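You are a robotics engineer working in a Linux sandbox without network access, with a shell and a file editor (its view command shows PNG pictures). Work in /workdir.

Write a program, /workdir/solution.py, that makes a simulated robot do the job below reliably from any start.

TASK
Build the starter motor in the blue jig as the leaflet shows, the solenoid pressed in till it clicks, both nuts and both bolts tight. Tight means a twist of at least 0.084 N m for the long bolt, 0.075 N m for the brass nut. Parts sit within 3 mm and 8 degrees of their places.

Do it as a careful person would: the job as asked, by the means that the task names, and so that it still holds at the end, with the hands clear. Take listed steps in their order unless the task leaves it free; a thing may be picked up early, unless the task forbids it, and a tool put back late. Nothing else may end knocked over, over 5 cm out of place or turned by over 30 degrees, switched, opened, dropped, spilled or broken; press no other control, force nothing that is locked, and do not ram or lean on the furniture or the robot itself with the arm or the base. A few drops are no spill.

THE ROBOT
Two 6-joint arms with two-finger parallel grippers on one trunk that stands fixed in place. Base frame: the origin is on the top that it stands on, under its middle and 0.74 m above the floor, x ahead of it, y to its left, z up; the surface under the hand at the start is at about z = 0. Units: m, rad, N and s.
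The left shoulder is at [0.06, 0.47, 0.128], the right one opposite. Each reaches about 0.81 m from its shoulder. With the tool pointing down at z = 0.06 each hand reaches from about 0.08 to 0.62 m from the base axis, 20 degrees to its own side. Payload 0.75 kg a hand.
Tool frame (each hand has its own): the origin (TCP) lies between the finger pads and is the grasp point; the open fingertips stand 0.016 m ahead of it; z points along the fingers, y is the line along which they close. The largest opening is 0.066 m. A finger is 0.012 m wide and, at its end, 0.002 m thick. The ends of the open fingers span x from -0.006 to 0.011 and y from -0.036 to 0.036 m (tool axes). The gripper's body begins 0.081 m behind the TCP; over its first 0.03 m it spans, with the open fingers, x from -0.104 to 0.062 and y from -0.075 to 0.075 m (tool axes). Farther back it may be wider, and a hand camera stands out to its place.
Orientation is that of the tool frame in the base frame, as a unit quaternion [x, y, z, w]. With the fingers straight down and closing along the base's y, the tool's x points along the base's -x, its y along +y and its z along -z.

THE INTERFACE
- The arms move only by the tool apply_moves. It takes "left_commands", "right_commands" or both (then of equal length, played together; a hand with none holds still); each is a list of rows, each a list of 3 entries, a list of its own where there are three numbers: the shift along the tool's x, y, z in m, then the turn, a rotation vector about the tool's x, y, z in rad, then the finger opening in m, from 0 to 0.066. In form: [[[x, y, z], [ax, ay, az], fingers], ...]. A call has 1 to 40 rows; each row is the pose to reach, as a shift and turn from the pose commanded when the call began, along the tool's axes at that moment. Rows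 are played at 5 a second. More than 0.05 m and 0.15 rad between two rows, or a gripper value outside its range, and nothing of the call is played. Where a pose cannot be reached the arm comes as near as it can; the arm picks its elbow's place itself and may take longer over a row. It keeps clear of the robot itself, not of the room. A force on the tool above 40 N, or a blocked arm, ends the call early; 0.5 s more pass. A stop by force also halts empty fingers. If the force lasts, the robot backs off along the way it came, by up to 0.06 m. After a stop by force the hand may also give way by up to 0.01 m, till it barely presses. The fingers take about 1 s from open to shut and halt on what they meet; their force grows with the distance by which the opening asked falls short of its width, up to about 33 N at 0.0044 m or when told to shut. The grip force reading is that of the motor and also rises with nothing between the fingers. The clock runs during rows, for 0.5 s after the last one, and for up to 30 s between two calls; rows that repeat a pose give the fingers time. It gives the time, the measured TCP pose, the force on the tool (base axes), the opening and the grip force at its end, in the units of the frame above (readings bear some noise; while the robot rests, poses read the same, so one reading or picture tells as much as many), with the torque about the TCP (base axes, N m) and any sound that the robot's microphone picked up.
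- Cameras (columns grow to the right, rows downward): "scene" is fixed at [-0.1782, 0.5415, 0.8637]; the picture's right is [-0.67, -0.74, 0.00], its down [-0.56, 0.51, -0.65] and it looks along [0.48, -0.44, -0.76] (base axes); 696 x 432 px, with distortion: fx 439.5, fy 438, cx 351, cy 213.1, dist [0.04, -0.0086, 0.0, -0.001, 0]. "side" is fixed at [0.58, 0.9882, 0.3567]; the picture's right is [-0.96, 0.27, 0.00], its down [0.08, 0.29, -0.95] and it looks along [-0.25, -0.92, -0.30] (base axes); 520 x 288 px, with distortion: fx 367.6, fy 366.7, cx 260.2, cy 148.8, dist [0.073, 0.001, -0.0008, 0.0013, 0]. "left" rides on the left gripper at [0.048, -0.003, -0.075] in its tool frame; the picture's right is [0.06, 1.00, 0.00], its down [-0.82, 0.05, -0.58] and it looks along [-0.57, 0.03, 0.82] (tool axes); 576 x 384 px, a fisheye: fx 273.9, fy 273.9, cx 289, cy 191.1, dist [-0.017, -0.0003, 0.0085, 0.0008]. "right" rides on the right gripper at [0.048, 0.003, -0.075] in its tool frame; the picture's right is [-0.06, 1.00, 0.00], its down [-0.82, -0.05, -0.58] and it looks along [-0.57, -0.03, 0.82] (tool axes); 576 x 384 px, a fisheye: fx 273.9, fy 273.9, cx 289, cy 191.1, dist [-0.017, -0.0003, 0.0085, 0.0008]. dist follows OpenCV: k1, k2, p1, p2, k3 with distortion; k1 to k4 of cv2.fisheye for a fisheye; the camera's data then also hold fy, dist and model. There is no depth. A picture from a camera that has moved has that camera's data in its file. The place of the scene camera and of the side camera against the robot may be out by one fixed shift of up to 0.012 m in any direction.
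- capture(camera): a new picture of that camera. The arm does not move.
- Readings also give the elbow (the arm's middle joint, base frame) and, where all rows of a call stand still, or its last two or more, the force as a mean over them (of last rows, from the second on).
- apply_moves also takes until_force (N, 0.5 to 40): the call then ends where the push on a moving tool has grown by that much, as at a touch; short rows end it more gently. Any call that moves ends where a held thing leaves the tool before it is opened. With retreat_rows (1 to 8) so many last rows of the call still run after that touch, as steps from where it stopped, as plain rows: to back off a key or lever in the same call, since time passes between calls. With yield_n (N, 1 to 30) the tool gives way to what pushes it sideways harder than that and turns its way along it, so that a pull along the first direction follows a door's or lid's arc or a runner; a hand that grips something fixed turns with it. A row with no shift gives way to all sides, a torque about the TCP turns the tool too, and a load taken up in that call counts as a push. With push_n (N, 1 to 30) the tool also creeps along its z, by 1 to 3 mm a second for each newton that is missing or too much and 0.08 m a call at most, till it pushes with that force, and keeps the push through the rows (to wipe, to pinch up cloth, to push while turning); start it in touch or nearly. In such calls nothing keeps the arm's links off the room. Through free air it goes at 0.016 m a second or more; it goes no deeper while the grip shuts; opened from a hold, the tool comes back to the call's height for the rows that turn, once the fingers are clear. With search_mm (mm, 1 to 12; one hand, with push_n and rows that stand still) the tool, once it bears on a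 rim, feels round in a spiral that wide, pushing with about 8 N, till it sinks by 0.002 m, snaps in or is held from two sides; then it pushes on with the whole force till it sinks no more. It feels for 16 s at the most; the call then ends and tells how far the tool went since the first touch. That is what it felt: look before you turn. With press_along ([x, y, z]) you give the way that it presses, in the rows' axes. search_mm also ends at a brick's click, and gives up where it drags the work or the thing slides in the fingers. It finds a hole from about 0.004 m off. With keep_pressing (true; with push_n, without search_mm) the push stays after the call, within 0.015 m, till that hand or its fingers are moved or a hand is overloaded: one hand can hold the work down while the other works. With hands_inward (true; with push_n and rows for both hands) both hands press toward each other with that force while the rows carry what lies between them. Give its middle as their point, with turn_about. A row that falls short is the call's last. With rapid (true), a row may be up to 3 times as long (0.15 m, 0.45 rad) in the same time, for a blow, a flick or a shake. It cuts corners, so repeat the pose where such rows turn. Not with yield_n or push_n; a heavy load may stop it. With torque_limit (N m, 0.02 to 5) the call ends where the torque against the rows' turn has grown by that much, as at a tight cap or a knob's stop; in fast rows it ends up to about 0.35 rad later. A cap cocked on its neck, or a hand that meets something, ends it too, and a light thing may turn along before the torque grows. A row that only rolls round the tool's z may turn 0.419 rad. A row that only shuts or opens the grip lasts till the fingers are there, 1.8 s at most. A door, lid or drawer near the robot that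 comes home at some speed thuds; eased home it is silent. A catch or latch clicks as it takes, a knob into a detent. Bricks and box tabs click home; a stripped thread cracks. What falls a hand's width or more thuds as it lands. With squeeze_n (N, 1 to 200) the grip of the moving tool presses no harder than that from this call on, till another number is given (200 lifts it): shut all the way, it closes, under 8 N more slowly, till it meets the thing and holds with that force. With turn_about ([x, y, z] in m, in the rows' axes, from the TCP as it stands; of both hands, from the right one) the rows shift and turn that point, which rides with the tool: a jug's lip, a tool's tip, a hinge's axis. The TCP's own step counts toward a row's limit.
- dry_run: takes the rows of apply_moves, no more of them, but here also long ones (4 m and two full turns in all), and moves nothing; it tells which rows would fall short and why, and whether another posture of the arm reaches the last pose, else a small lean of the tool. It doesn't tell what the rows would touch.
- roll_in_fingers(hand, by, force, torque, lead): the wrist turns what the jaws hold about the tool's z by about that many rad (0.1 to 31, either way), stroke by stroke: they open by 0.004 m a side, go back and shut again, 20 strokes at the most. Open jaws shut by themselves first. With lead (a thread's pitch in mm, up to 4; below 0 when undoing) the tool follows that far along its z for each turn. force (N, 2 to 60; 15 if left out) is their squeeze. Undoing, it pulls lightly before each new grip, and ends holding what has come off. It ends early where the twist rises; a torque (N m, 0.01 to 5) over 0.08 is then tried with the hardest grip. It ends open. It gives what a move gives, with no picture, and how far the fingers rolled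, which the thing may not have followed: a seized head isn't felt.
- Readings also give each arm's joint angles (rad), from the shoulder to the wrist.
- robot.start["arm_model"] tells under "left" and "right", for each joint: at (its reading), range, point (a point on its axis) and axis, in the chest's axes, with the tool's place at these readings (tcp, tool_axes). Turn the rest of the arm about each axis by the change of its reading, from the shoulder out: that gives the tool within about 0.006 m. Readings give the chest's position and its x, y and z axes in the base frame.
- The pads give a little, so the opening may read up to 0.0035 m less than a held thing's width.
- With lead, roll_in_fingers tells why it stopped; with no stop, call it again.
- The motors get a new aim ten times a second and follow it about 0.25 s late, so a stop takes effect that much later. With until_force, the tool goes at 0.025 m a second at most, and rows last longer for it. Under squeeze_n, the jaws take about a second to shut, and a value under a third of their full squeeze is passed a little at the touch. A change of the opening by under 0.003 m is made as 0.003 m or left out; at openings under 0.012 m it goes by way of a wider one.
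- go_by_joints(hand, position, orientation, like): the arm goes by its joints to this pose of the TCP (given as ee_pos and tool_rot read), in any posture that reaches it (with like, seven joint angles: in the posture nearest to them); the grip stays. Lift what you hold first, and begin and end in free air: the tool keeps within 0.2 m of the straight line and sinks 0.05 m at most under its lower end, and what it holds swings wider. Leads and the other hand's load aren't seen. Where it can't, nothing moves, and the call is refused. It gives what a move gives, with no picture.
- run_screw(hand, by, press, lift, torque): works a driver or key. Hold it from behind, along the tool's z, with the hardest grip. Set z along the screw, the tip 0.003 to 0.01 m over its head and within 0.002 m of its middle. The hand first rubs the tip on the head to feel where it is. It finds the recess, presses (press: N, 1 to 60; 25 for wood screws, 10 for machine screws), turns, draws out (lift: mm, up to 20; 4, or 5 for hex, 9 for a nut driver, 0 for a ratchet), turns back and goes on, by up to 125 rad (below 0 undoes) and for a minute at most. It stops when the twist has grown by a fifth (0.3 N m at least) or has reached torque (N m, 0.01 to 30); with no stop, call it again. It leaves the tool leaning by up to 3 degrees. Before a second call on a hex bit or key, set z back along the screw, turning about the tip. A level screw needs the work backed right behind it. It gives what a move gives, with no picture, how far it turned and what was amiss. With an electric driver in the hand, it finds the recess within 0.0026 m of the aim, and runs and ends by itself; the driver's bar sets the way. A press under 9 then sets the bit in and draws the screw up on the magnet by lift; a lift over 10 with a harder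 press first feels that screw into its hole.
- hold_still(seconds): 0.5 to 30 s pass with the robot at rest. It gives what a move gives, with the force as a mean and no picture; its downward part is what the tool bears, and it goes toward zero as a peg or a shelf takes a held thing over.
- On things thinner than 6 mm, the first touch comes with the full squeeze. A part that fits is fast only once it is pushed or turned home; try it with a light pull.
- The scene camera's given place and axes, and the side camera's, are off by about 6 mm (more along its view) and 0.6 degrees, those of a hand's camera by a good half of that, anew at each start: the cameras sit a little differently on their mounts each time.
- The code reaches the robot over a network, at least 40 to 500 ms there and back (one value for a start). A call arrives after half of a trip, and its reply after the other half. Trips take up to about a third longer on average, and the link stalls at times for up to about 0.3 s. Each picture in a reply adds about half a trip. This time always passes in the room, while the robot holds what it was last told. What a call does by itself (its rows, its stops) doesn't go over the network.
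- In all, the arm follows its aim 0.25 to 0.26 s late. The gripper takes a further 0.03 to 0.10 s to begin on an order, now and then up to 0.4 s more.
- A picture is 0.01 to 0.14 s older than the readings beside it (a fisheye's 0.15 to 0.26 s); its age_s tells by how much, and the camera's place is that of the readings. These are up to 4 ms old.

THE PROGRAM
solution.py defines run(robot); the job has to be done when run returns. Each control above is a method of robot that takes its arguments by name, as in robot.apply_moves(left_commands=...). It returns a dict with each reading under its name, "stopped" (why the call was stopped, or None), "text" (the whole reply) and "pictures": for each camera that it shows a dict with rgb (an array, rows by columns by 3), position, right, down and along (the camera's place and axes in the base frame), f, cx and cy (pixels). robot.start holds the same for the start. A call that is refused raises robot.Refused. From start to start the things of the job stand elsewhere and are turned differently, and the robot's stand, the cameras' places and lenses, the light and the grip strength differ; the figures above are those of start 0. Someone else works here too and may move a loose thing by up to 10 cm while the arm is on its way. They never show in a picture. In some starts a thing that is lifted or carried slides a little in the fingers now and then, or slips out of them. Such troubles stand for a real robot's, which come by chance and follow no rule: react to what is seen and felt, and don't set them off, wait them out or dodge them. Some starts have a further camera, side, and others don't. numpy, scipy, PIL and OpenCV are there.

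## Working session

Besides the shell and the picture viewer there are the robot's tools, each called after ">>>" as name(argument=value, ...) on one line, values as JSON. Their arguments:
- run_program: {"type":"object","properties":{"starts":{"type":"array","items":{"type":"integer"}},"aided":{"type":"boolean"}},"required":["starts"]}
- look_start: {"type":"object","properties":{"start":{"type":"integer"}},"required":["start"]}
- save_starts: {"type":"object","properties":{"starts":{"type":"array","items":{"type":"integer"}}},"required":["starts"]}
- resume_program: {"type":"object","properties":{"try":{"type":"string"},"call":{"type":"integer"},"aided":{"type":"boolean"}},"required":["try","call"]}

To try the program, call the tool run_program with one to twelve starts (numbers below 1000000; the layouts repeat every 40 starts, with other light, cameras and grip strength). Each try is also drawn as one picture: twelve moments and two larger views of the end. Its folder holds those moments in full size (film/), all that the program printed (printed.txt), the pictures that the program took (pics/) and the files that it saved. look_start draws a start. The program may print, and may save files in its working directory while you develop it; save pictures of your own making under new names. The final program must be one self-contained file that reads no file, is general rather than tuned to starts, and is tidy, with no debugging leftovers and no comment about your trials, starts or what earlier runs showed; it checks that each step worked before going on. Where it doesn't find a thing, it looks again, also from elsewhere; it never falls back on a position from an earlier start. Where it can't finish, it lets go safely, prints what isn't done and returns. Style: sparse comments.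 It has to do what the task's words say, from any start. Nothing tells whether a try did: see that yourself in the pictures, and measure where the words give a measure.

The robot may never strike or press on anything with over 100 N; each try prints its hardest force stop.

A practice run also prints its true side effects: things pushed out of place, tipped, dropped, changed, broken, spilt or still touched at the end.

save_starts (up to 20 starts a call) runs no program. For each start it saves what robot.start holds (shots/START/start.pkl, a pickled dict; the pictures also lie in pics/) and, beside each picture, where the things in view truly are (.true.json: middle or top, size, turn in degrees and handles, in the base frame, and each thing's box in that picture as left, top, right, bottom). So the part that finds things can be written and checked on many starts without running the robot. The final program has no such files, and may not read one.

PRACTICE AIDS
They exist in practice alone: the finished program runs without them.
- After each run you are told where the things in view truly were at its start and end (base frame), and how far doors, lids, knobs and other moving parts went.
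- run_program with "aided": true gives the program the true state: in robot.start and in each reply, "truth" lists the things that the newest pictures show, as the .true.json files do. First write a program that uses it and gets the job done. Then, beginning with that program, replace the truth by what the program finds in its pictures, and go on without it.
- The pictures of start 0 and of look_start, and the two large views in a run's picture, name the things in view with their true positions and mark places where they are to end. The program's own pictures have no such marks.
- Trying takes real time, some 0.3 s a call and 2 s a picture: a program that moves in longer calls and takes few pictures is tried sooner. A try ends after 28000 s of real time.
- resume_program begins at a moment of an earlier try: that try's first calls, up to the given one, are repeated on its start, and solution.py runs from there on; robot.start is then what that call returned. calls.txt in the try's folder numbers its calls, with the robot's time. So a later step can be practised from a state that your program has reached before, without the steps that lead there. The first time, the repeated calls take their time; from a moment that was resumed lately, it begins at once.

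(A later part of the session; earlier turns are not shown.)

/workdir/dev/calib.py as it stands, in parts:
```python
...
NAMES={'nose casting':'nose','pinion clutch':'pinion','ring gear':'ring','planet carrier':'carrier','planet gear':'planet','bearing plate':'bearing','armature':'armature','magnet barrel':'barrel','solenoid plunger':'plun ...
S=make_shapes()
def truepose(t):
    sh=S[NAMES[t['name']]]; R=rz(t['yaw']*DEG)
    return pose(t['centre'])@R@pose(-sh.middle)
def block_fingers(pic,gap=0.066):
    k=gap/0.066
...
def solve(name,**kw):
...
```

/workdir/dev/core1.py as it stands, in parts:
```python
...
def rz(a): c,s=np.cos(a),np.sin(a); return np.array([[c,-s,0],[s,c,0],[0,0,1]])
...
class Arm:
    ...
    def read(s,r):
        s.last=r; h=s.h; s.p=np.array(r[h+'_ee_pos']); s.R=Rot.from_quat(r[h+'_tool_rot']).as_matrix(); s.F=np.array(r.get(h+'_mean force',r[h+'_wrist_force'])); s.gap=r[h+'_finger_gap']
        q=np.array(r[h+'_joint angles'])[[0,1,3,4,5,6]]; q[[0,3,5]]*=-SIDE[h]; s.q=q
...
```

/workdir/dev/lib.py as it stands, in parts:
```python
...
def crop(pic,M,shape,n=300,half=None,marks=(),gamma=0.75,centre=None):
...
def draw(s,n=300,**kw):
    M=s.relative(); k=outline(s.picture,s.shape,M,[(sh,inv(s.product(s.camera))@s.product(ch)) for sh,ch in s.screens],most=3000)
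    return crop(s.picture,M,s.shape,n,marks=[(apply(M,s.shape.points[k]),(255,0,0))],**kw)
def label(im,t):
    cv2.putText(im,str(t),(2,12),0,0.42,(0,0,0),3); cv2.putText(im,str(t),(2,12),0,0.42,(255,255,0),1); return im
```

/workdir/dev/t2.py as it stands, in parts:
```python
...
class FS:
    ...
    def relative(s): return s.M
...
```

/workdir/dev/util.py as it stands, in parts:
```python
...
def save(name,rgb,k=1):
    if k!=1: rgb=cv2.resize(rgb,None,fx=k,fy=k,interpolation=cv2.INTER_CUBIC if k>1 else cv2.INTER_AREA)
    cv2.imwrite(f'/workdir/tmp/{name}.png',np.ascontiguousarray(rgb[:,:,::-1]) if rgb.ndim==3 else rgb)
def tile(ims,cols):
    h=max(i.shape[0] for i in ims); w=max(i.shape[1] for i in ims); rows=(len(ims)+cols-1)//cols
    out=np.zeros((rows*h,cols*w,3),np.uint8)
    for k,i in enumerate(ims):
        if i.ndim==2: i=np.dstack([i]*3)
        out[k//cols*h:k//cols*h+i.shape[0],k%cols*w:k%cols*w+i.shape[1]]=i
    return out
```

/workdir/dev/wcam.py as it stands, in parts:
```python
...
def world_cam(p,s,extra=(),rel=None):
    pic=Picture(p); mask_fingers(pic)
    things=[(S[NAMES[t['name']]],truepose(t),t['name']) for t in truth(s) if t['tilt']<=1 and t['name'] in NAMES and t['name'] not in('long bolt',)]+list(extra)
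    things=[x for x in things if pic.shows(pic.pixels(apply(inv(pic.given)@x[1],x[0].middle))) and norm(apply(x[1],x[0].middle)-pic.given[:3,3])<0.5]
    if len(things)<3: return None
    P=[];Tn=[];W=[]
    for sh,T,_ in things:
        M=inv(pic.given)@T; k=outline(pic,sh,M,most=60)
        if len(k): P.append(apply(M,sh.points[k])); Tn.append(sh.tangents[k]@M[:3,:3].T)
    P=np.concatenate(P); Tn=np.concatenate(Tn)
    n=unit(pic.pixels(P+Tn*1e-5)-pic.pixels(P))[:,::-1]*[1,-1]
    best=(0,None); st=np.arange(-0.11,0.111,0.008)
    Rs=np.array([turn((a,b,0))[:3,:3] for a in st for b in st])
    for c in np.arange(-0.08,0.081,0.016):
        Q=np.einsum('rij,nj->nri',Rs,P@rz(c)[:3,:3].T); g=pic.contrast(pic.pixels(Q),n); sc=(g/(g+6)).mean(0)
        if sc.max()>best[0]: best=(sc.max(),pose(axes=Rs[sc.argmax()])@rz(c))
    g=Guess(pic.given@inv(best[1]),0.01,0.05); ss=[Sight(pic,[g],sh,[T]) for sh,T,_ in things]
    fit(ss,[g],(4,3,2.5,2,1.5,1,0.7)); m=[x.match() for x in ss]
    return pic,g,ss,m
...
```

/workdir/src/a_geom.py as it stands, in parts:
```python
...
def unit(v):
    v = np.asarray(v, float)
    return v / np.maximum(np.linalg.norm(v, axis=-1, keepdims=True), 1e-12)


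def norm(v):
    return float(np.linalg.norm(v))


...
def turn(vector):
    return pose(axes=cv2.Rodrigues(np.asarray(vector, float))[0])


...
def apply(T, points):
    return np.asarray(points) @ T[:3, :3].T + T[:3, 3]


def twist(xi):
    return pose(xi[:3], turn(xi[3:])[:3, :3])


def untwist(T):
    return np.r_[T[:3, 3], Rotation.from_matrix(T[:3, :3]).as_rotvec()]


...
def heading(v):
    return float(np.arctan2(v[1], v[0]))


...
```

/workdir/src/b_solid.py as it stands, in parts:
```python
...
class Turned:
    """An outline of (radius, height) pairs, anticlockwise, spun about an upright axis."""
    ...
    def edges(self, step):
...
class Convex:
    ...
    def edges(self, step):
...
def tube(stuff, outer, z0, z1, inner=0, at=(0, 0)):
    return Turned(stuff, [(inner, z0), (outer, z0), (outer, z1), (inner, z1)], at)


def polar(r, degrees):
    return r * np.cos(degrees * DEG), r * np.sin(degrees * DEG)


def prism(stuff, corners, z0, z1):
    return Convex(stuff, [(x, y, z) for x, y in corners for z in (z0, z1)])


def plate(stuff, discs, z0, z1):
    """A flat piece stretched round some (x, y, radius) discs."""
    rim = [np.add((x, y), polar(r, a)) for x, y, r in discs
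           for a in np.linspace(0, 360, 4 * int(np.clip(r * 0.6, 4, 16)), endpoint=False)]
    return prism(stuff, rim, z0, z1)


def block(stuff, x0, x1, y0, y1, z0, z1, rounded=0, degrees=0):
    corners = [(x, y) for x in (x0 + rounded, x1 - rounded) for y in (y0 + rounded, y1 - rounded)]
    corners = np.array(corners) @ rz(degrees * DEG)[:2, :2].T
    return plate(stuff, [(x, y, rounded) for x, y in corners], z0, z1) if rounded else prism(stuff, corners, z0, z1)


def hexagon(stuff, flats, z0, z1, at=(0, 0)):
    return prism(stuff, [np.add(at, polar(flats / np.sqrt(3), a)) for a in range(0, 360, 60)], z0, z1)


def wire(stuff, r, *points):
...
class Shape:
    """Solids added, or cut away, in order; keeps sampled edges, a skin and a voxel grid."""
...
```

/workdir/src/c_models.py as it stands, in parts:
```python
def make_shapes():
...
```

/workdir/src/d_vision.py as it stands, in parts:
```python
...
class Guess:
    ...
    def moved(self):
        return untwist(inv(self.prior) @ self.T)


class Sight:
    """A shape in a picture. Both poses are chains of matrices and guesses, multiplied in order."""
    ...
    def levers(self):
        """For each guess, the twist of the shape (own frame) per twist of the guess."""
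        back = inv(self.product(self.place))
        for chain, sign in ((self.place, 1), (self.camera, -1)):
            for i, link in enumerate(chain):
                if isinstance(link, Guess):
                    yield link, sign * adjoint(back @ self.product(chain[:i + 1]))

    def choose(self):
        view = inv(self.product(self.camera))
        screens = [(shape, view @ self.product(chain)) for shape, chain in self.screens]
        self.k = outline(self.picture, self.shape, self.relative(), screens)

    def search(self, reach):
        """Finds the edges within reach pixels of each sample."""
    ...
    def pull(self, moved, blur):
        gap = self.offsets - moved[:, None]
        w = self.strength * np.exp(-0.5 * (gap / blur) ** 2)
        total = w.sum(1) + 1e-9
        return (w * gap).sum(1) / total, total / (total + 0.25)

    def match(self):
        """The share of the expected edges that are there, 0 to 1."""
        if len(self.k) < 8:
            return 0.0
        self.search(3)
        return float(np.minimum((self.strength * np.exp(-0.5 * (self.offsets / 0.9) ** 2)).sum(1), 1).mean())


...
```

View /workdir/tmp/o.png

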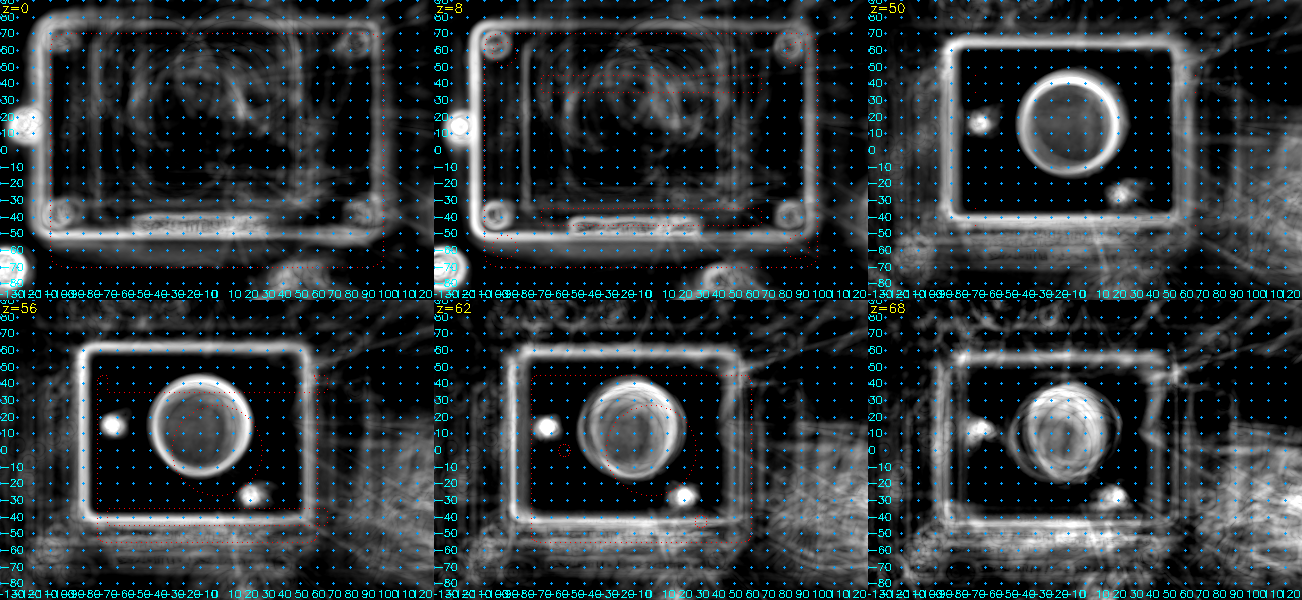

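```bash
cd /workdir/dev && cat > t3.py <<'E'
from calib import *
ims=[]
for a in sys.argv[2:]:
    name,idx=a.split(':'); res=solve(name,maxtilt=2); print(name,[(i,s,round(m,2)) for i,(s,_,m) in enumerate(res)][:14])
    for i in idx.split(','):
        s,si,m=res[int(i)]; ims.append(label(crop(si.picture,si.relative(),si.shape,int(sys.argv[1]),half=si.shape.radius*0.9),f'{name} {i}'))
save('o',tile(ims,4))
E
python3 t3.py 340 pinion:0,1,2,3 ring:0,1,2,3 carrier:0,1,2,3
```

```text
pinion [(0, 10, 0.6), (1, 10, 0.62), (2, 10, 0.56), (3, 10, 0.6), (4, 10, 0.57), (5, 10, 0.56), (6, 14, 0.6), (7, 14, 0.55)]
ring [(0, 10, 0.64), (1, 10, 0.58), (2, 10, 0.58), (3, 10, 0.58), (4, 10, 0.57), (5, 14, 0.43), (6, 14, 0.58), (7, 14, 0.56), (8, 14, 0.57), (9, 14, 0.6), (10, 24, 0.62), (11, 24, 0.61), (12, 24, 0.59), (13, 24, 0.63)]
carrier [(0, 10, 0.39), (1, 10, 0.53), (2, 10, 0.46), (3, 10, 0.5), (4, 10, 0.43), (5, 10, 0.44), (6, 14, 0.47), (7, 14, 0.44), (8, 14, 0.49), (9, 38, 0.42), (10, 38, 0.49), (11, 38, 0.45), (12, 38, 0.45), (13, 38, 0.49)]
```

View /workdir/tmp/o.png

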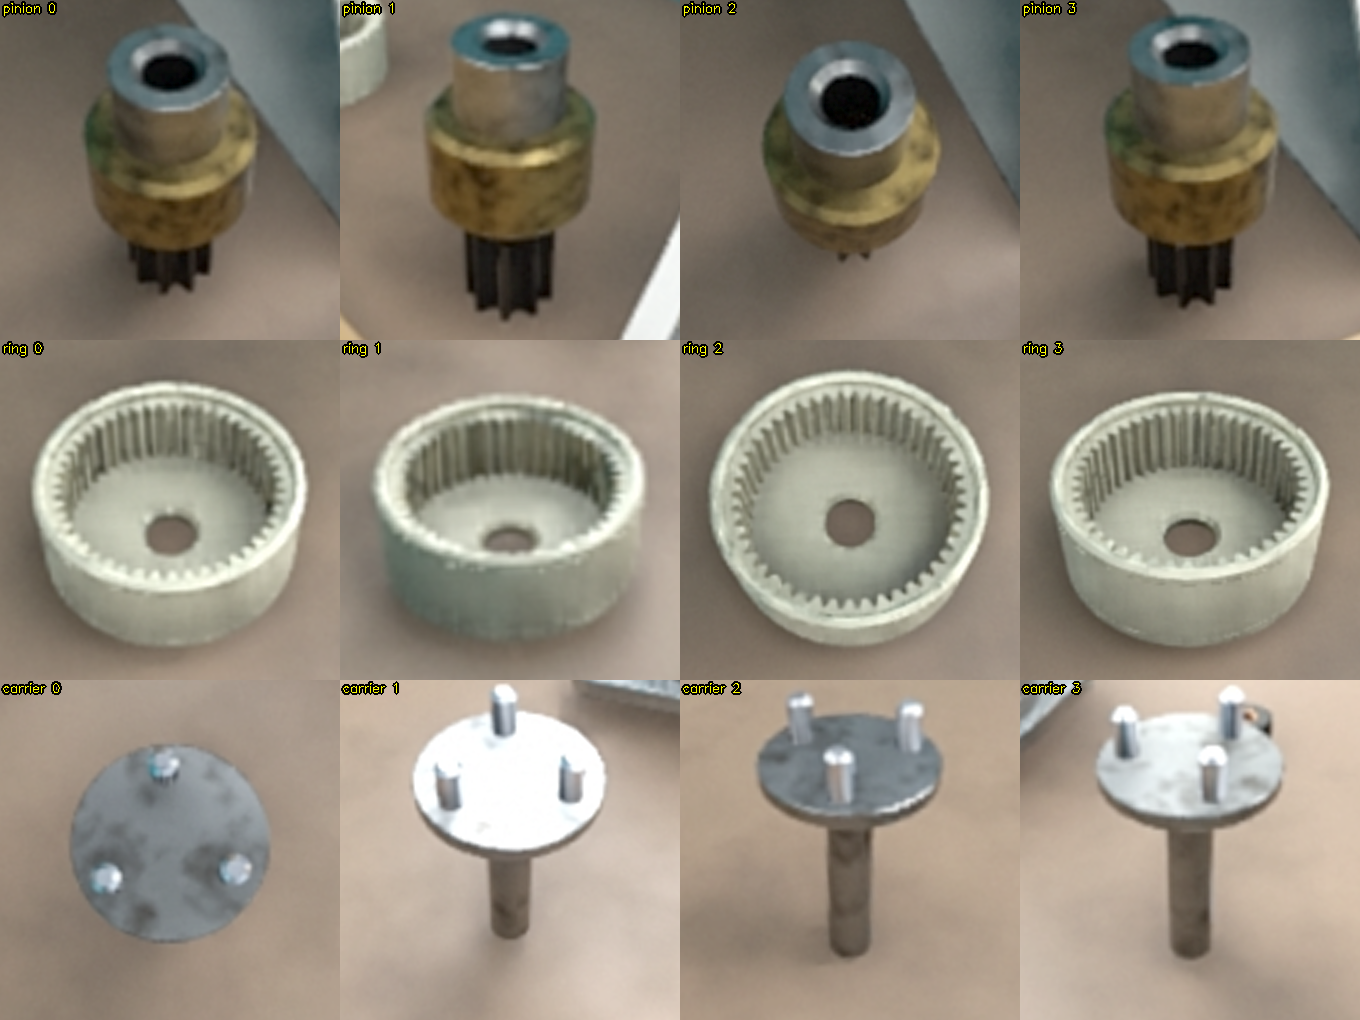

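```bash
cd /workdir/dev && sed -i 's/maxtilt=2)/maxtilt=10)/; s/\[:14\])/[:0],len(res),[s for s,_,_ in res])/' t3.py && python3 t3.py 300 planet:0,2 bearing:0,2 armature:0,1,2,3 barrel:0,1,2,3 plunger:0,2 solenoid:0,1 && cp ../tmp/o.png ../tmp/o2.png && python3 t3.py 340 brushes:0,1,2,3,4,6,8,9 cover:0,1,2,3
```

```text
planet [] 17 [10, 10, 10, 10, 14, 14, 14, 14, 14, 24, 24, 24, 38, 38, 38, 38, 38]
bearing [] 14 [10, 10, 10, 14, 14, 14, 14, 14, 24, 24, 24, 38, 38, 38]
armature [] 20 [10, 10, 10, 10, 10, 10, 10, 10, 10, 10, 14, 14, 14, 14, 14, 24, 24, 24, 24, 24]
barrel [] 22 [10, 10, 10, 10, 10, 10, 14, 14, 14, 14, 14, 14, 24, 24, 24, 24, 24, 38, 38, 38, 38, 38]
plunger [] 19 [10, 10, 10, 10, 10, 10, 10, 10, 10, 14, 14, 14, 14, 24, 24, 38, 38, 38, 38]
solenoid [] 6 [14, 14, 14, 14, 14, 14]
brushes [] 10 [14, 14, 14, 14, 24, 24, 24, 24, 24, 38]
cover [] 25 [10, 10, 10, 10, 10, 10, 10, 10, 10, 10, 14, 14, 14, 14, 14, 24, 24, 24, 24, 24, 38, 38, 38, 38, 38]
```

View /workdir/tmp/o2.png

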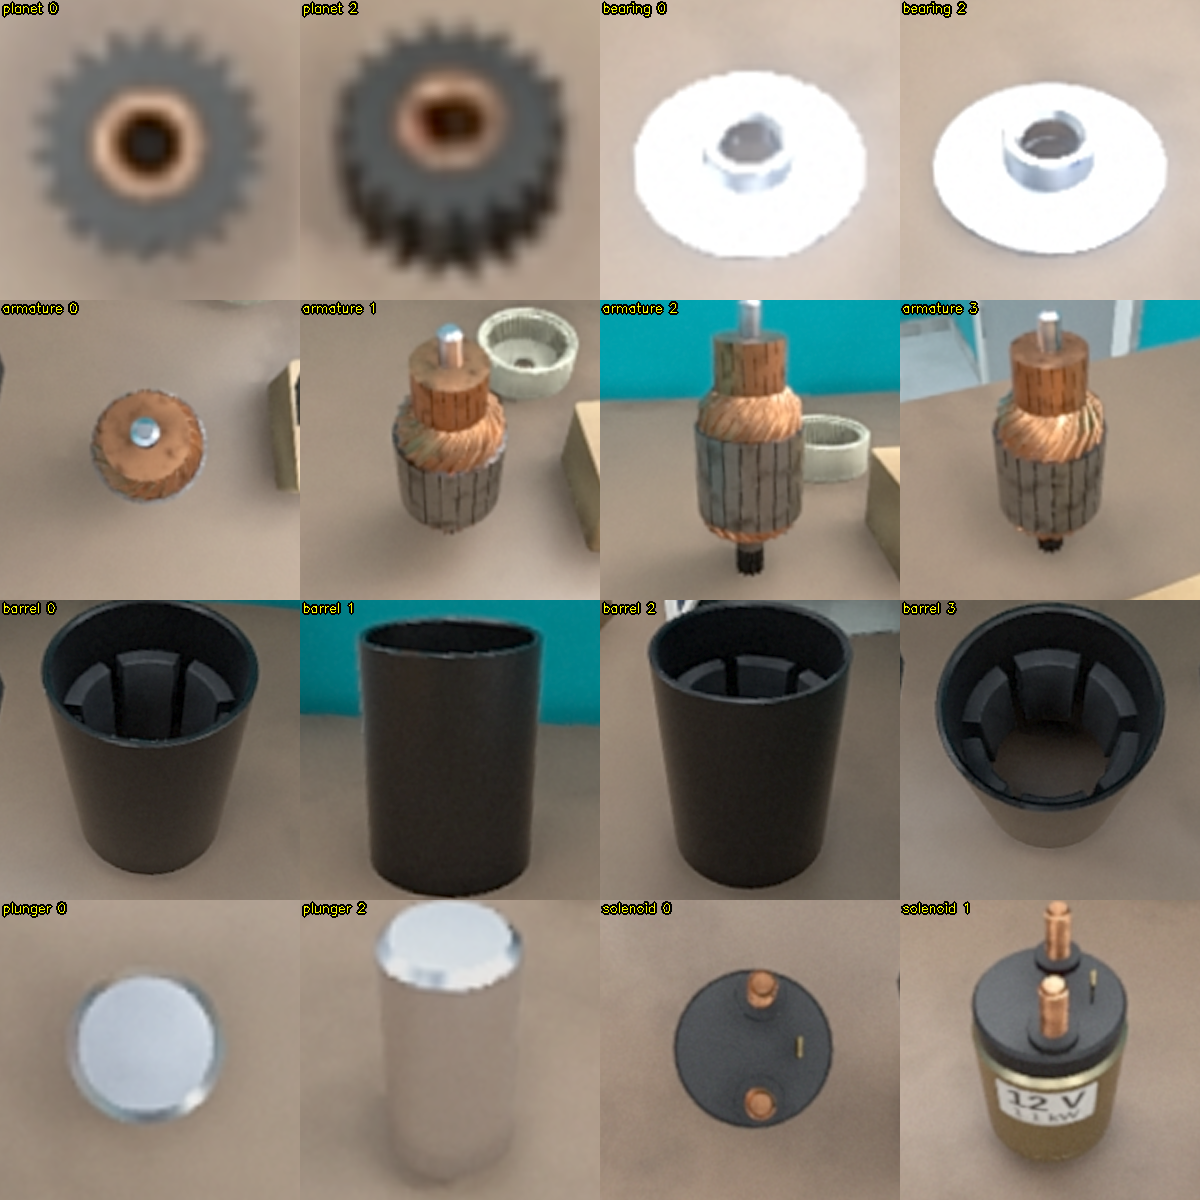

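View /workdir/tmp/o.png

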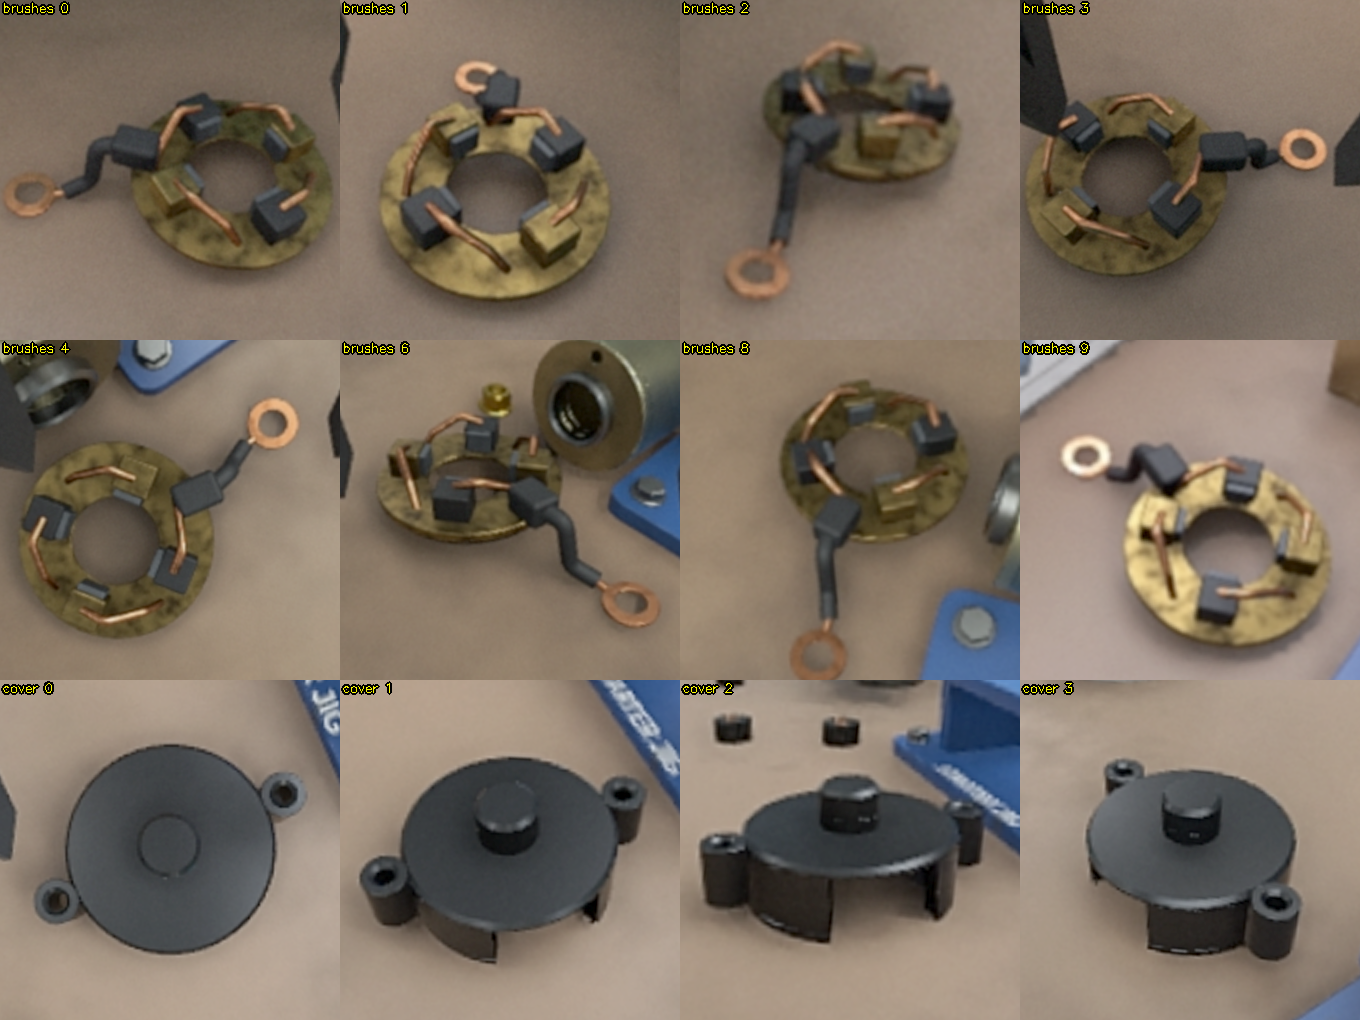

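```bash
cd /workdir/dev && cat > models.tpl <<'E'

PINS = [polar(«pin=52», 180), polar(«pin», «pina=-55»)]
EARS = [(0, «ear=42.5»), (0, -«ear»)]
SIDE_BORE = («sb=64», 0)
STUDS = [(0, «stud=15»), (0, -«stud»)]
PLANET_PINS = [polar(«pp=15», a) for a in (0, 120, 240)]
EYE = («sb», «stud»)


def make_jig():
    return Shape([
        block(BLUE, «-94», «104», «-66», «62», 0, «jb=8», rounded=«8»),
        block(BLUE, «jw0=-66», «jw1=60», «-50», «-40», «jb», «jd0=46»), block(BLUE, «jw0», «jw1», «35», «45», «jb», «jd0»),
        block(BLUE, «-69», «64», «-55», «48», «jd0», «jd=54», rounded=«5»), tube(CUT, «30», «jd0», «jd»),
        *[Turned(STEEL, [(0, «jd»), («pr=3.5», «jd»), («pr», «60»), («2», «pt=62»), (0, «pt»)], at) for at in PINS],
        *[tube(STEEL, «7», «jb», «9.5», at=(x, y)) for x in («-82», «94») for y in («-53», «49»)]], 3, 1.5)


def make_nose():
    return Shape([
        tube(STEEL, «25», 0, «f0=15»), plate(STEEL, [(0, 0, «38»), *[(x, y, «11.5») for x, y in PINS]], «f0», «f1=23»),
        tube(STEEL, «33», «f1», «t0=60»), plate(STEEL, [(0, 0, «36»), (*SIDE_BORE, «28»)], «t0», «t1=70»),
        *[plate(STEEL, [(x, y, «7.8»), (x, y * 0.75, «10»)], «t0», «t1») for x, y in EARS],
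        tube(STEEL, «20», «40», «t0», at=SIDE_BORE), tube(STEEL, «2», «t1», «72», at=(«key=84», 0)),
        Turned(CUT, [(0, 0), («n1=14», 0), («n1», «n2=31»), («22», «n2»), («n3=27», «34»), («n3», «n4=58»), («n5=31», «n4»),
                     («n5», «t1»), (0, «t1»)]),
        tube(CUT, «15.5», «s1=61», «t1», at=SIDE_BORE), tube(CUT, «12», «43», «s1», at=SIDE_BORE),
        *[tube(CUT, «4.9», «f0», «f1», at=at) for at in PINS], *[tube(CUT, «3.8», «t0», «t1», at=at) for at in EARS]])


def make_pinion():
    return Shape([
        tube(DARK, «12.5», 0, «p1=22»), tube(DARK, «9», «p1», «p2=30»),
        Turned(OLIVE, [(0, «p2»), («17», «p2»), («p3=20», «33»), («p3», «54»), («17», «p4=57»), (0, «p4»)]),
        tube(STEEL, «13», «p4», 76),
        Turned(CUT, [(0, 0), («p5=5.3», 0), («p5», «74»), («7», 76), (0, 76)])], 1.5, 0.7)


def make_ring():
    return Shape([
        tube(CREAM, «30», 0, 25), tube(CUT, «27.5», «r1=22», 25), tube(CUT, «24», «r0=3», «r1»),
        tube(CUT, «6», 0, «r0»)], 1.5, 0.7)


def make_carrier():
    return Shape([
        tube(STEEL, «5», 0, «c0=62»), tube(STEEL, «21.5», «c0», «c1=66»),
        *[Turned(STEEL, [(0, «c1»), («c2=2.7», «c1»), («c2», «75»), («1.7», 76.4), (0, 76.4)], at)
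          for at in PLANET_PINS]], 1.2, 0.6)


def make_planet():
    return Shape([tube(DARK, «8.7», 0, 12), Turned(COPPER, [(«l0=2.8», 0), («l1=4.5», 0), («l1», 12.4), («l0», 12.4)]),
                  tube(CUT, «l0», 0, 13)], 1, 0.5)


def make_bearing():
    return Shape([tube(WHITE, «27», 0, «b0=2»), tube(WHITE, «9.5», «b0», 10),
                  Turned(CUT, [(0, 0), («b1=6», 0), («b1», «8.5»), («7.3», 10), (0, 10)])], 1.5, 0.5)


def make_armature():
    return Shape([
        tube(DARK, «6», 0, «a0=12»), tube(STEEL, «5», «a0», «a1=24»),
        Turned(COPPER, [(0, «a1»), («15», «a1»), («20», «27»), («21», «a2=32»), (0, «a2»)]), tube(STEEL, «22.5», «a2», «a3=74»),
        Turned(COPPER, [(0, «a3»), («21», «a3»), («20», «82»), («a4=14», «88»), («a4», «a5=107»), (0, «a5»)]),
        Turned(STEEL, [(0, «a5»), («a6=4», «a5»), («a6», «119»), («3», 120), (0, 120)])], 1.5, 0.7)


def make_barrel():
    return Shape([tube(DARK, «33», 0, 90, «m0=30.5»), tube(DARK, «m0», «22», «68», «24»)], 2, 0.8)


def make_plunger():
    return Shape([Turned(STEEL, [(0, 0), («g0=9.5», 0), («g1=11», 1.5), («g1», «42.5»), («g0», 44), (0, 44)])], 1.2, 0.6)


def make_solenoid():
    return Shape([
        tube(STEEL, «15», 0, «o0=8», «11.5»), tube(GOLD, «26», «o0», «o1=66»), tube(DARK, «24.5», «o1», «o2=77»),
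        *[tube(DARK, «6.5», «o2», «o3=80», at=at) for at in STUDS],
        *[Turned(COPPER, [(0, «o3»), («o4=3.8», «o3»), («o4», «96»), («2.8», 97), (0, 97)], at) for at in STUDS],
        block(BRASS, «14.6», «15.4», -3, 3, «o2», «85»), tube(CUT, «2», «o0», 11, at=(«20», 0))], 1.5, 0.7)


def make_brushes():
    lead = rz(heading(EYE))
    return Shape([
        tube(OLIVE, «33», 0, «h0=2.5», «15.5»),
        *[block(stuff, «17», «26», -«h1=6», «h1», «h0», «h2=11», degrees=angle)
          for stuff, angle in ((OLIVE, 45), (DARK, 135), (OLIVE, 225), (DARK, 315))],
        block(DARK, «26», «40», -«h3=5.5», «h3», «5», «14», degrees=heading(EYE) / DEG),
        *wire(DARK, «2.7», *apply(lead, [(40, 0, «9»), («45», 0, «6»), («48», 0, «-8»), («54», 0, «-12»)])),
        tube(COPPER, «8.5», «e0=-14», «e0» + 1.2, «4.8», at=EYE)], 1.5, 0.6)


def make_cover():
    return Shape([
        tube(DARK, «v0=35.5», 0, «v1=26», «33.3»), block(CUT, 15, 40, «-16», «28», 0, «v1»),
        Turned(DARK, [(0, «v1»), («v0», «v1»), («34», «28»), («v2=10», «30»), («v2», «38»), («9», 39), (0, 39)]),
        *[tube(DARK, «7», «8», «28», «3.6», at) for at in EARS]], 1.5, 0.7)


def make_nut():
    return Shape([tube(BRASS, «8», 0, «u0=2»), hexagon(BRASS, «11», «u0», «u1=9»), tube(CUT, «4», 0, «u1»)], 0.8, 0.4)


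def make_bolt():
    return Shape([tube(STEEL, «2.5», 0, «w0=127»), tube(STEEL, «6.5», «w0», «w1=128.5»), hexagon(STEEL, «9», «w1», 134)], 1, 0.5)

E
cat > tpl.py <<'E'
import re
TPL='/workdir/dev/models.tpl'
def parse():
    t=open(TPL).read(); vals={}; n=[0]; owner={}
    parts=re.split('«(.*?)»',t); keys=[]
    cur='-'
    for i in range(1,len(parts),2):
        m=re.findall(r'def make_(\w+)',parts[i-1]); cur=m[-1] if m else cur
        s=parts[i]
        if '=' in s: k,v=s.split('='); vals[k]=float(v); keys.append((k,'def'))
        elif re.match(r'-?\d',s): n[0]+=1; k=f'{cur}.{n[0]}'; vals[k]=float(s); keys.append((k,'anon'))
        else: k=s; keys.append((s,'use'))
        owner.setdefault(k,set()).add(cur)
    return parts,keys,vals,owner
def render(parts,keys,vals,digits=6,template=False):
    out=list(parts)
    for i,(k,kind) in zip(range(1,len(parts),2),keys):
        v=f'{round(vals[k],digits):.10g}'
        out[i]=v if not template else '«'+{'def':f'{k}={v}','anon':v,'use':k}[kind]+'»'
    return ''.join(out)
def write(parts,keys,vals):
    open(TPL,'w').write(render(parts,keys,vals,2,True)); open('/workdir/src/c_models.py','w').write(render(parts,keys,vals,1))
if __name__=='__main__':
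    p,k,v,o=parse(); write(p,k,v); print(len(v))
E
python3 tpl.py && python3 - <<'E'
s=open('calib.py').read()
s=s.replace("S=make_shapes()","S={k[5:]:f() for k,f in list(globals().items()) if k.startswith('make_')}")
s=s.replace("R=rz(t['yaw']*DEG)\n","R=rz(t['yaw']*DEG)\n    if t['name']=='brush plate': R=R@turn(-t['tilt']*DEG*np.cross(EZ,unit((*EYE,0))))\n")
open('calib.py','w').write(s)
E
cat > t4.py <<'E'
from calib import *
res=solve('brushes',maxtilt=10); print([(s,round(m,2)) for s,_,m in res])
ims=[label(draw(si,330),f'{s} {m:.2f}') for s,si,m in res[:8]]
res=solve('cover'); print([(s,round(m,2)) for s,_,m in res])
ims+=[label(draw(si,330),f'{s} {m:.2f}') for s,si,m in res[:4]]
save('o',tile(ims,4))
E
python3 t4.py
```

```text
195
[(14, 0.41), (14, 0.43), (14, 0.47), (14, 0.43), (24, 0.25), (24, 0.49), (24, 0.31), (24, 0.48), (24, 0.39), (38, 0.51)]
[(10, 0.61), (10, 0.59), (10, 0.5), (10, 0.58), (10, 0.62), (10, 0.56), (10, 0.54), (10, 0.62), (10, 0.58), (10, 0.58), (14, 0.6), (14, 0.63), (14, 0.57), (14, 0.56), (14, 0.48), (24, 0.6), (24, 0.63), (24, 0.55), (24, 0.62), (24, 0.52), (38, 0.58), (38, 0.49), (38, 0.52), (38, 0.59), (38, 0.54)]
```

View /workdir/tmp/o.png

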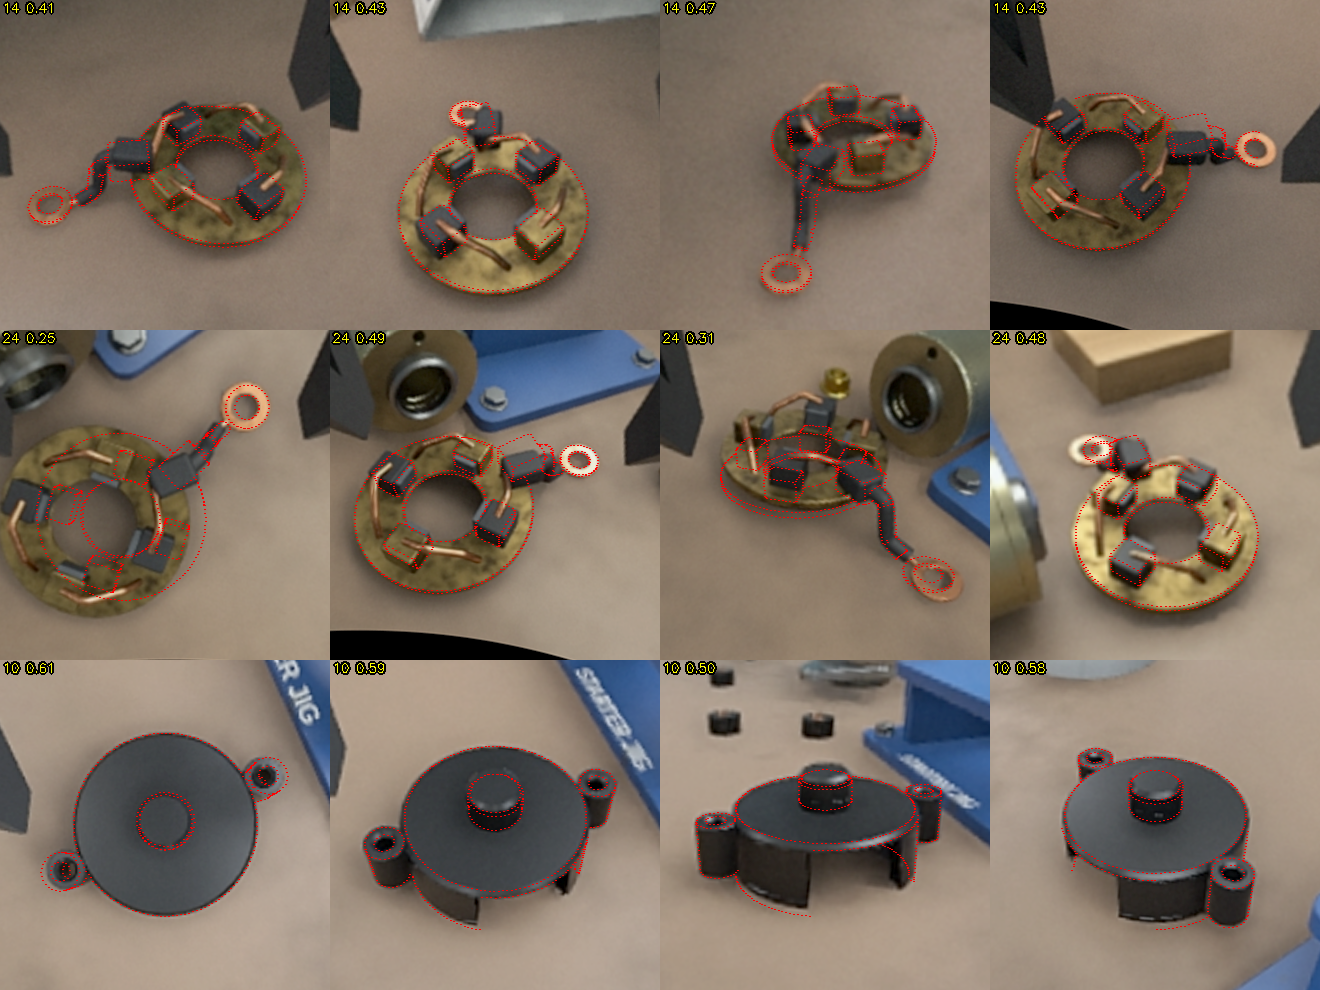

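```bash
cd /workdir/dev && python3 - <<'E'
s=open('models.tpl').read()
a=s.index("def make_brushes"); b=s.index("def make_nut")
s=s[:a]+'''def make_brushes():
    holders = ((OLIVE, 45), (DARK, 135), (OLIVE, 225), (DARK, 315))
    pigtail = [(«22», «0», «12»), («23», «10», «13.5»), («15», «21», «3»)]
    return Shape([
        tube(OLIVE, «33», 0, «h0=2.5», «15.5»),
        *[block(stuff, «17», «26», -«h1=6», «h1», «h0», «h2=11», degrees=angle) for stuff, angle in holders],
        *[piece for _, angle in holders[:3] for piece in wire(COPPER, «1.3», *apply(rz(angle * DEG), pigtail))],
        block(DARK, «26», «40», -«h3=5.5», «h3», «5», «14», degrees=«7»),
        *wire(DARK, «2.7», («39», «5», «9»), («45», «6», «6»), («48», «8», «-8»), («54», «11», «-12»)),
        tube(COPPER, «8.5», «e0=-14», «e0» + 1.2, «4.8», at=EYE)], 1.5, 0.6)


def make_cover():
    notch = («na=-30», «nb=56»)
    return Shape([
        tube(DARK, «v0=35.5», 0, «v1=24», «v3=33.3»), prism(CUT, [(0, 0), *[polar(60, a) for a in notch]], 0, «v1»),
        *[block(DARK, «v3», «v0», 0, side, 0, «v1», degrees=a) for a, side in zip(notch, (-0.8, 0.8))],
        Turned(DARK, [(0, «v1»), («v0», «v1»), («34», «26»), («v2=10», «29»), («v2», «38»), («9», 39), (0, 39)]),
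        *[tube(DARK, «6.8», «6», «26», «3.6», at) for at in EARS]], 1.5, 0.7)


'''+s[b:]
open('models.tpl','w').write(s)
E
python3 tpl.py
cat > bundle.py <<'E'
from wcam import *
import tpl
from scipy.spatial import cKDTree
G=globals()
class Raw:
    def __init__(s,solids,step=2.0,cell=1.0):
        s.P,s.T=(np.concatenate(x) for x in list(zip(*(e for o in solids for e in o.edges(step))))[:2])
def build(parts,keys,vals,names,raw=False):
    ns=dict(G)
    if raw: ns['Shape']=Raw
    exec(tpl.render(parts,keys,vals),ns); return {n:ns['make_'+n]() for n in names}
def derivs(parts,keys,vals,owner,names,free):
    S=build(parts,keys,vals,names); D={n:({},) for n in names}; D={n:{} for n in names}
    for k in free:
        own=names if '-' in owner[k] else [n for n in names if n in owner[k]]
        v=dict(vals); v[k]+=0.004
        for n,r in build(parts,keys,v,own,True).items():
            sh=S[n]; P=sh.points.astype(float)/MM; tree=cKDTree(np.c_[r.P,np.abs(r.T)*0.2])
            dist,j=tree.query(np.c_[P,np.abs(sh.tangents)*0.2],k=2); j=np.where((dist[:,1]<0.03)&(dist[:,0]<0.0005),j[:,1],j[:,0])
            d=(r.P[j]-P)/0.004; d[np.linalg.norm(d,axis=1)>4]=0; d[np.abs(d)<0.02]=0
            if d.any(): D[n][k]=d.astype('f4')
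    return S,{n:(list(d),np.stack(list(d.values()),-1)) for n,d in D.items() if d}
def adjust(views,guesses,blurs,names=None,sigma=1.5,only=None,tight=()):
    """views: list of (loader, cam guess or None, [(name, camchain, placechain, screens)])"""
    parts,keys,vals,owner=tpl.parse(); v0=dict(vals)
    names=names or sorted({x[0] for v in views for x in v[2]}|{y[0] for v in views for x in v[2] for y in x[3]})
    free=[k for k in vals if ('-' in owner[k] and only is None) or owner[k]&set(only or names) or k in (only or ())]
    for blur in blurs:
        t0=time.time(); S_,D=derivs(parts,keys,vals,owner,names,free); S.update(S_)
        pi={k:i for i,k in enumerate(free)}; np_=len(free); slot={id(g):np_+6*i+np.arange(6) for i,g in enumerate(guesses)}; n=np_+6*len(guesses)
        data=[]; ms={}
        for load,cam,items in views:
            pic=load(); rows=[]
            for name,cc,pc,scr in items:
                si=Sight(pic,cc,S[name],pc,[(S[a],b) for a,b in scr]); si.choose(); si.k=si.k[:250]
                if len(si.k)<10: continue
                m=si.match(); ms.setdefault(name,[]).append(m)
                if m<0.25 and blur<1.1: continue
                si.search(int(2.5*blur+2)); cols=[];Js=[]; Jc=np.zeros((len(si.k),6))
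                if name in D:
                    ks,d=D[name]; cols.append([pi[k] for k in ks]); Js.append(np.einsum('na,nak->nk',si.J[:,:3],d[si.k])*MM)
                for g,lev in si.levers():
                    if g is cam: Jc=si.J@lev
                    elif id(g) in slot: cols.append(slot[id(g)]); Js.append(si.J@lev)
                if not cols: cols=[[0]]; Js=[np.zeros((len(si.k),1))]
                dist=norm(apply(si.relative(),si.shape.middle)); si.picture=None; si.J=None; si.offsets=si.offsets.astype('f4'); si.strength=si.strength.astype('f4')
                rows.append((si,np.concatenate(cols),np.hstack(Js).astype('f4'),Jc.astype('f4'),min(1,0.18/dist)**2))
            data.append((cam,rows))
        x=np.zeros(n); xc=np.zeros((len(data),6))
        for it in range(5):
            H=np.zeros((n,n)); b=np.zeros(n); keep=[]
            sg=np.array([0.1 if k in tight else sigma for k in free])
            H[range(np_),range(np_)]=30/sg**2; b[:np_]=-30*(np.array([vals[k]-v0[k] for k in free])+x[:np_])/sg**2
            for g in guesses:
                i=slot[id(g)]; H[np.ix_(i,i)]+=g.weight*3; b[i]-=3*g.weight@(g.moved()+x[i])
            for vi,(cam,rows) in enumerate(data):
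                Hc=cam.weight.copy() if cam else np.eye(6); bc=-cam.weight@(cam.moved()+xc[vi]) if cam else np.zeros(6); B=np.zeros((6,n))
                for si,cols,J,Jc,tr in rows:
                    gap,w=si.pull(J@x[cols]+Jc@xc[vi],blur); w=w*tr*min(0.5,60/len(w))/(0.15+0.3*blur*blur)
                    Jw=J.T*w; np.add.at(H,np.ix_(cols,cols),Jw@J); np.add.at(b,cols,Jw@gap); Hc+=(Jc.T*w)@Jc; bc+=Jc.T@(w*gap); np.add.at(B.T,cols,Jw@Jc)
                u=np.flatnonzero(B.any(0)); B=B[:,u]; Hi=np.linalg.inv(Hc); H[np.ix_(u,u)]-=B.T@Hi@B; b[u]-=B.T@Hi@bc; keep.append((u,B,Hi,bc))
            dx=np.linalg.solve(H,b)*1.3; x+=dx
            for vi,(u,B,Hi,bc) in enumerate(keep): xc[vi]+=Hi@(bc*1.3-B@dx[u])
        for k in free: vals[k]+=x[pi[k]]
        for g in guesses: g.T=g.T@twist(x[slot[id(g)]])
        for vi,(cam,_) in enumerate(data):
            if cam: cam.T=cam.T@twist(xc[vi])
        print(blur,f'{time.time()-t0:.0f}s',' '.join(f'{k[:4]} {np.median(v):.2f}' for k,v in ms.items()),flush=True)
    tpl.write(parts,keys,vals); S.update(build(parts,keys,vals,names))
    print(' '.join(f'{k}:{v0[k]:.1f}>{vals[k]:.1f}' for k in free if abs(vals[k]-v0[k])>0.6))
E
cat > b1.py <<'E'
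from bundle import *
def pics(s):
    out=[]
    for r in ('007','008','009'):
        f=f'../runs/{r}_start{s}/log.pkl'
        if os.path.exists(f):
            log=pickle.load(open(f,'rb'))
            out+=log[:32] if r=='008' else [x[3] for x in log if x[0]!='finger']
    return out
if __name__=='__main__':
  db=[]
  for s in (10,5,3,22,14,24,38):
    n=0
    for p in pics(s):
        p.pop('truth',None)
        r=world_cam(p,s)
        if r is None: continue
        pic,g,ss,m=r; d=untwist(inv(pic.given)@g.T)
        if sum(x>0.45 for x in m)>=2 and norm(d[:3])<0.025 and norm(d[3:])<0.12: db.append((s,p,g.T)); n+=1
    print(s,n,flush=True)
  pickle.dump(db,open('db.pkl','wb'))
E
sed -i "s/t\['tilt'\]<=1 and t\['name'\] in NAMES/(t['tilt']<=1 or t['tilt']==8) and t['name'] in NAMES/; s/if len(things)<3: return None/if len(things)<2: return None/" wcam.py
time python3 b1.py; ls -la db.pkl
```

```text
211
10 111
5 31
3 31
22 23
14 33
24 29
38 30
-rw-r--r-- 1 agent agent 191376408 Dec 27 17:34 db.pkl
real	1m2.889s
user	0m59.265s
sys	0m3.811s
```

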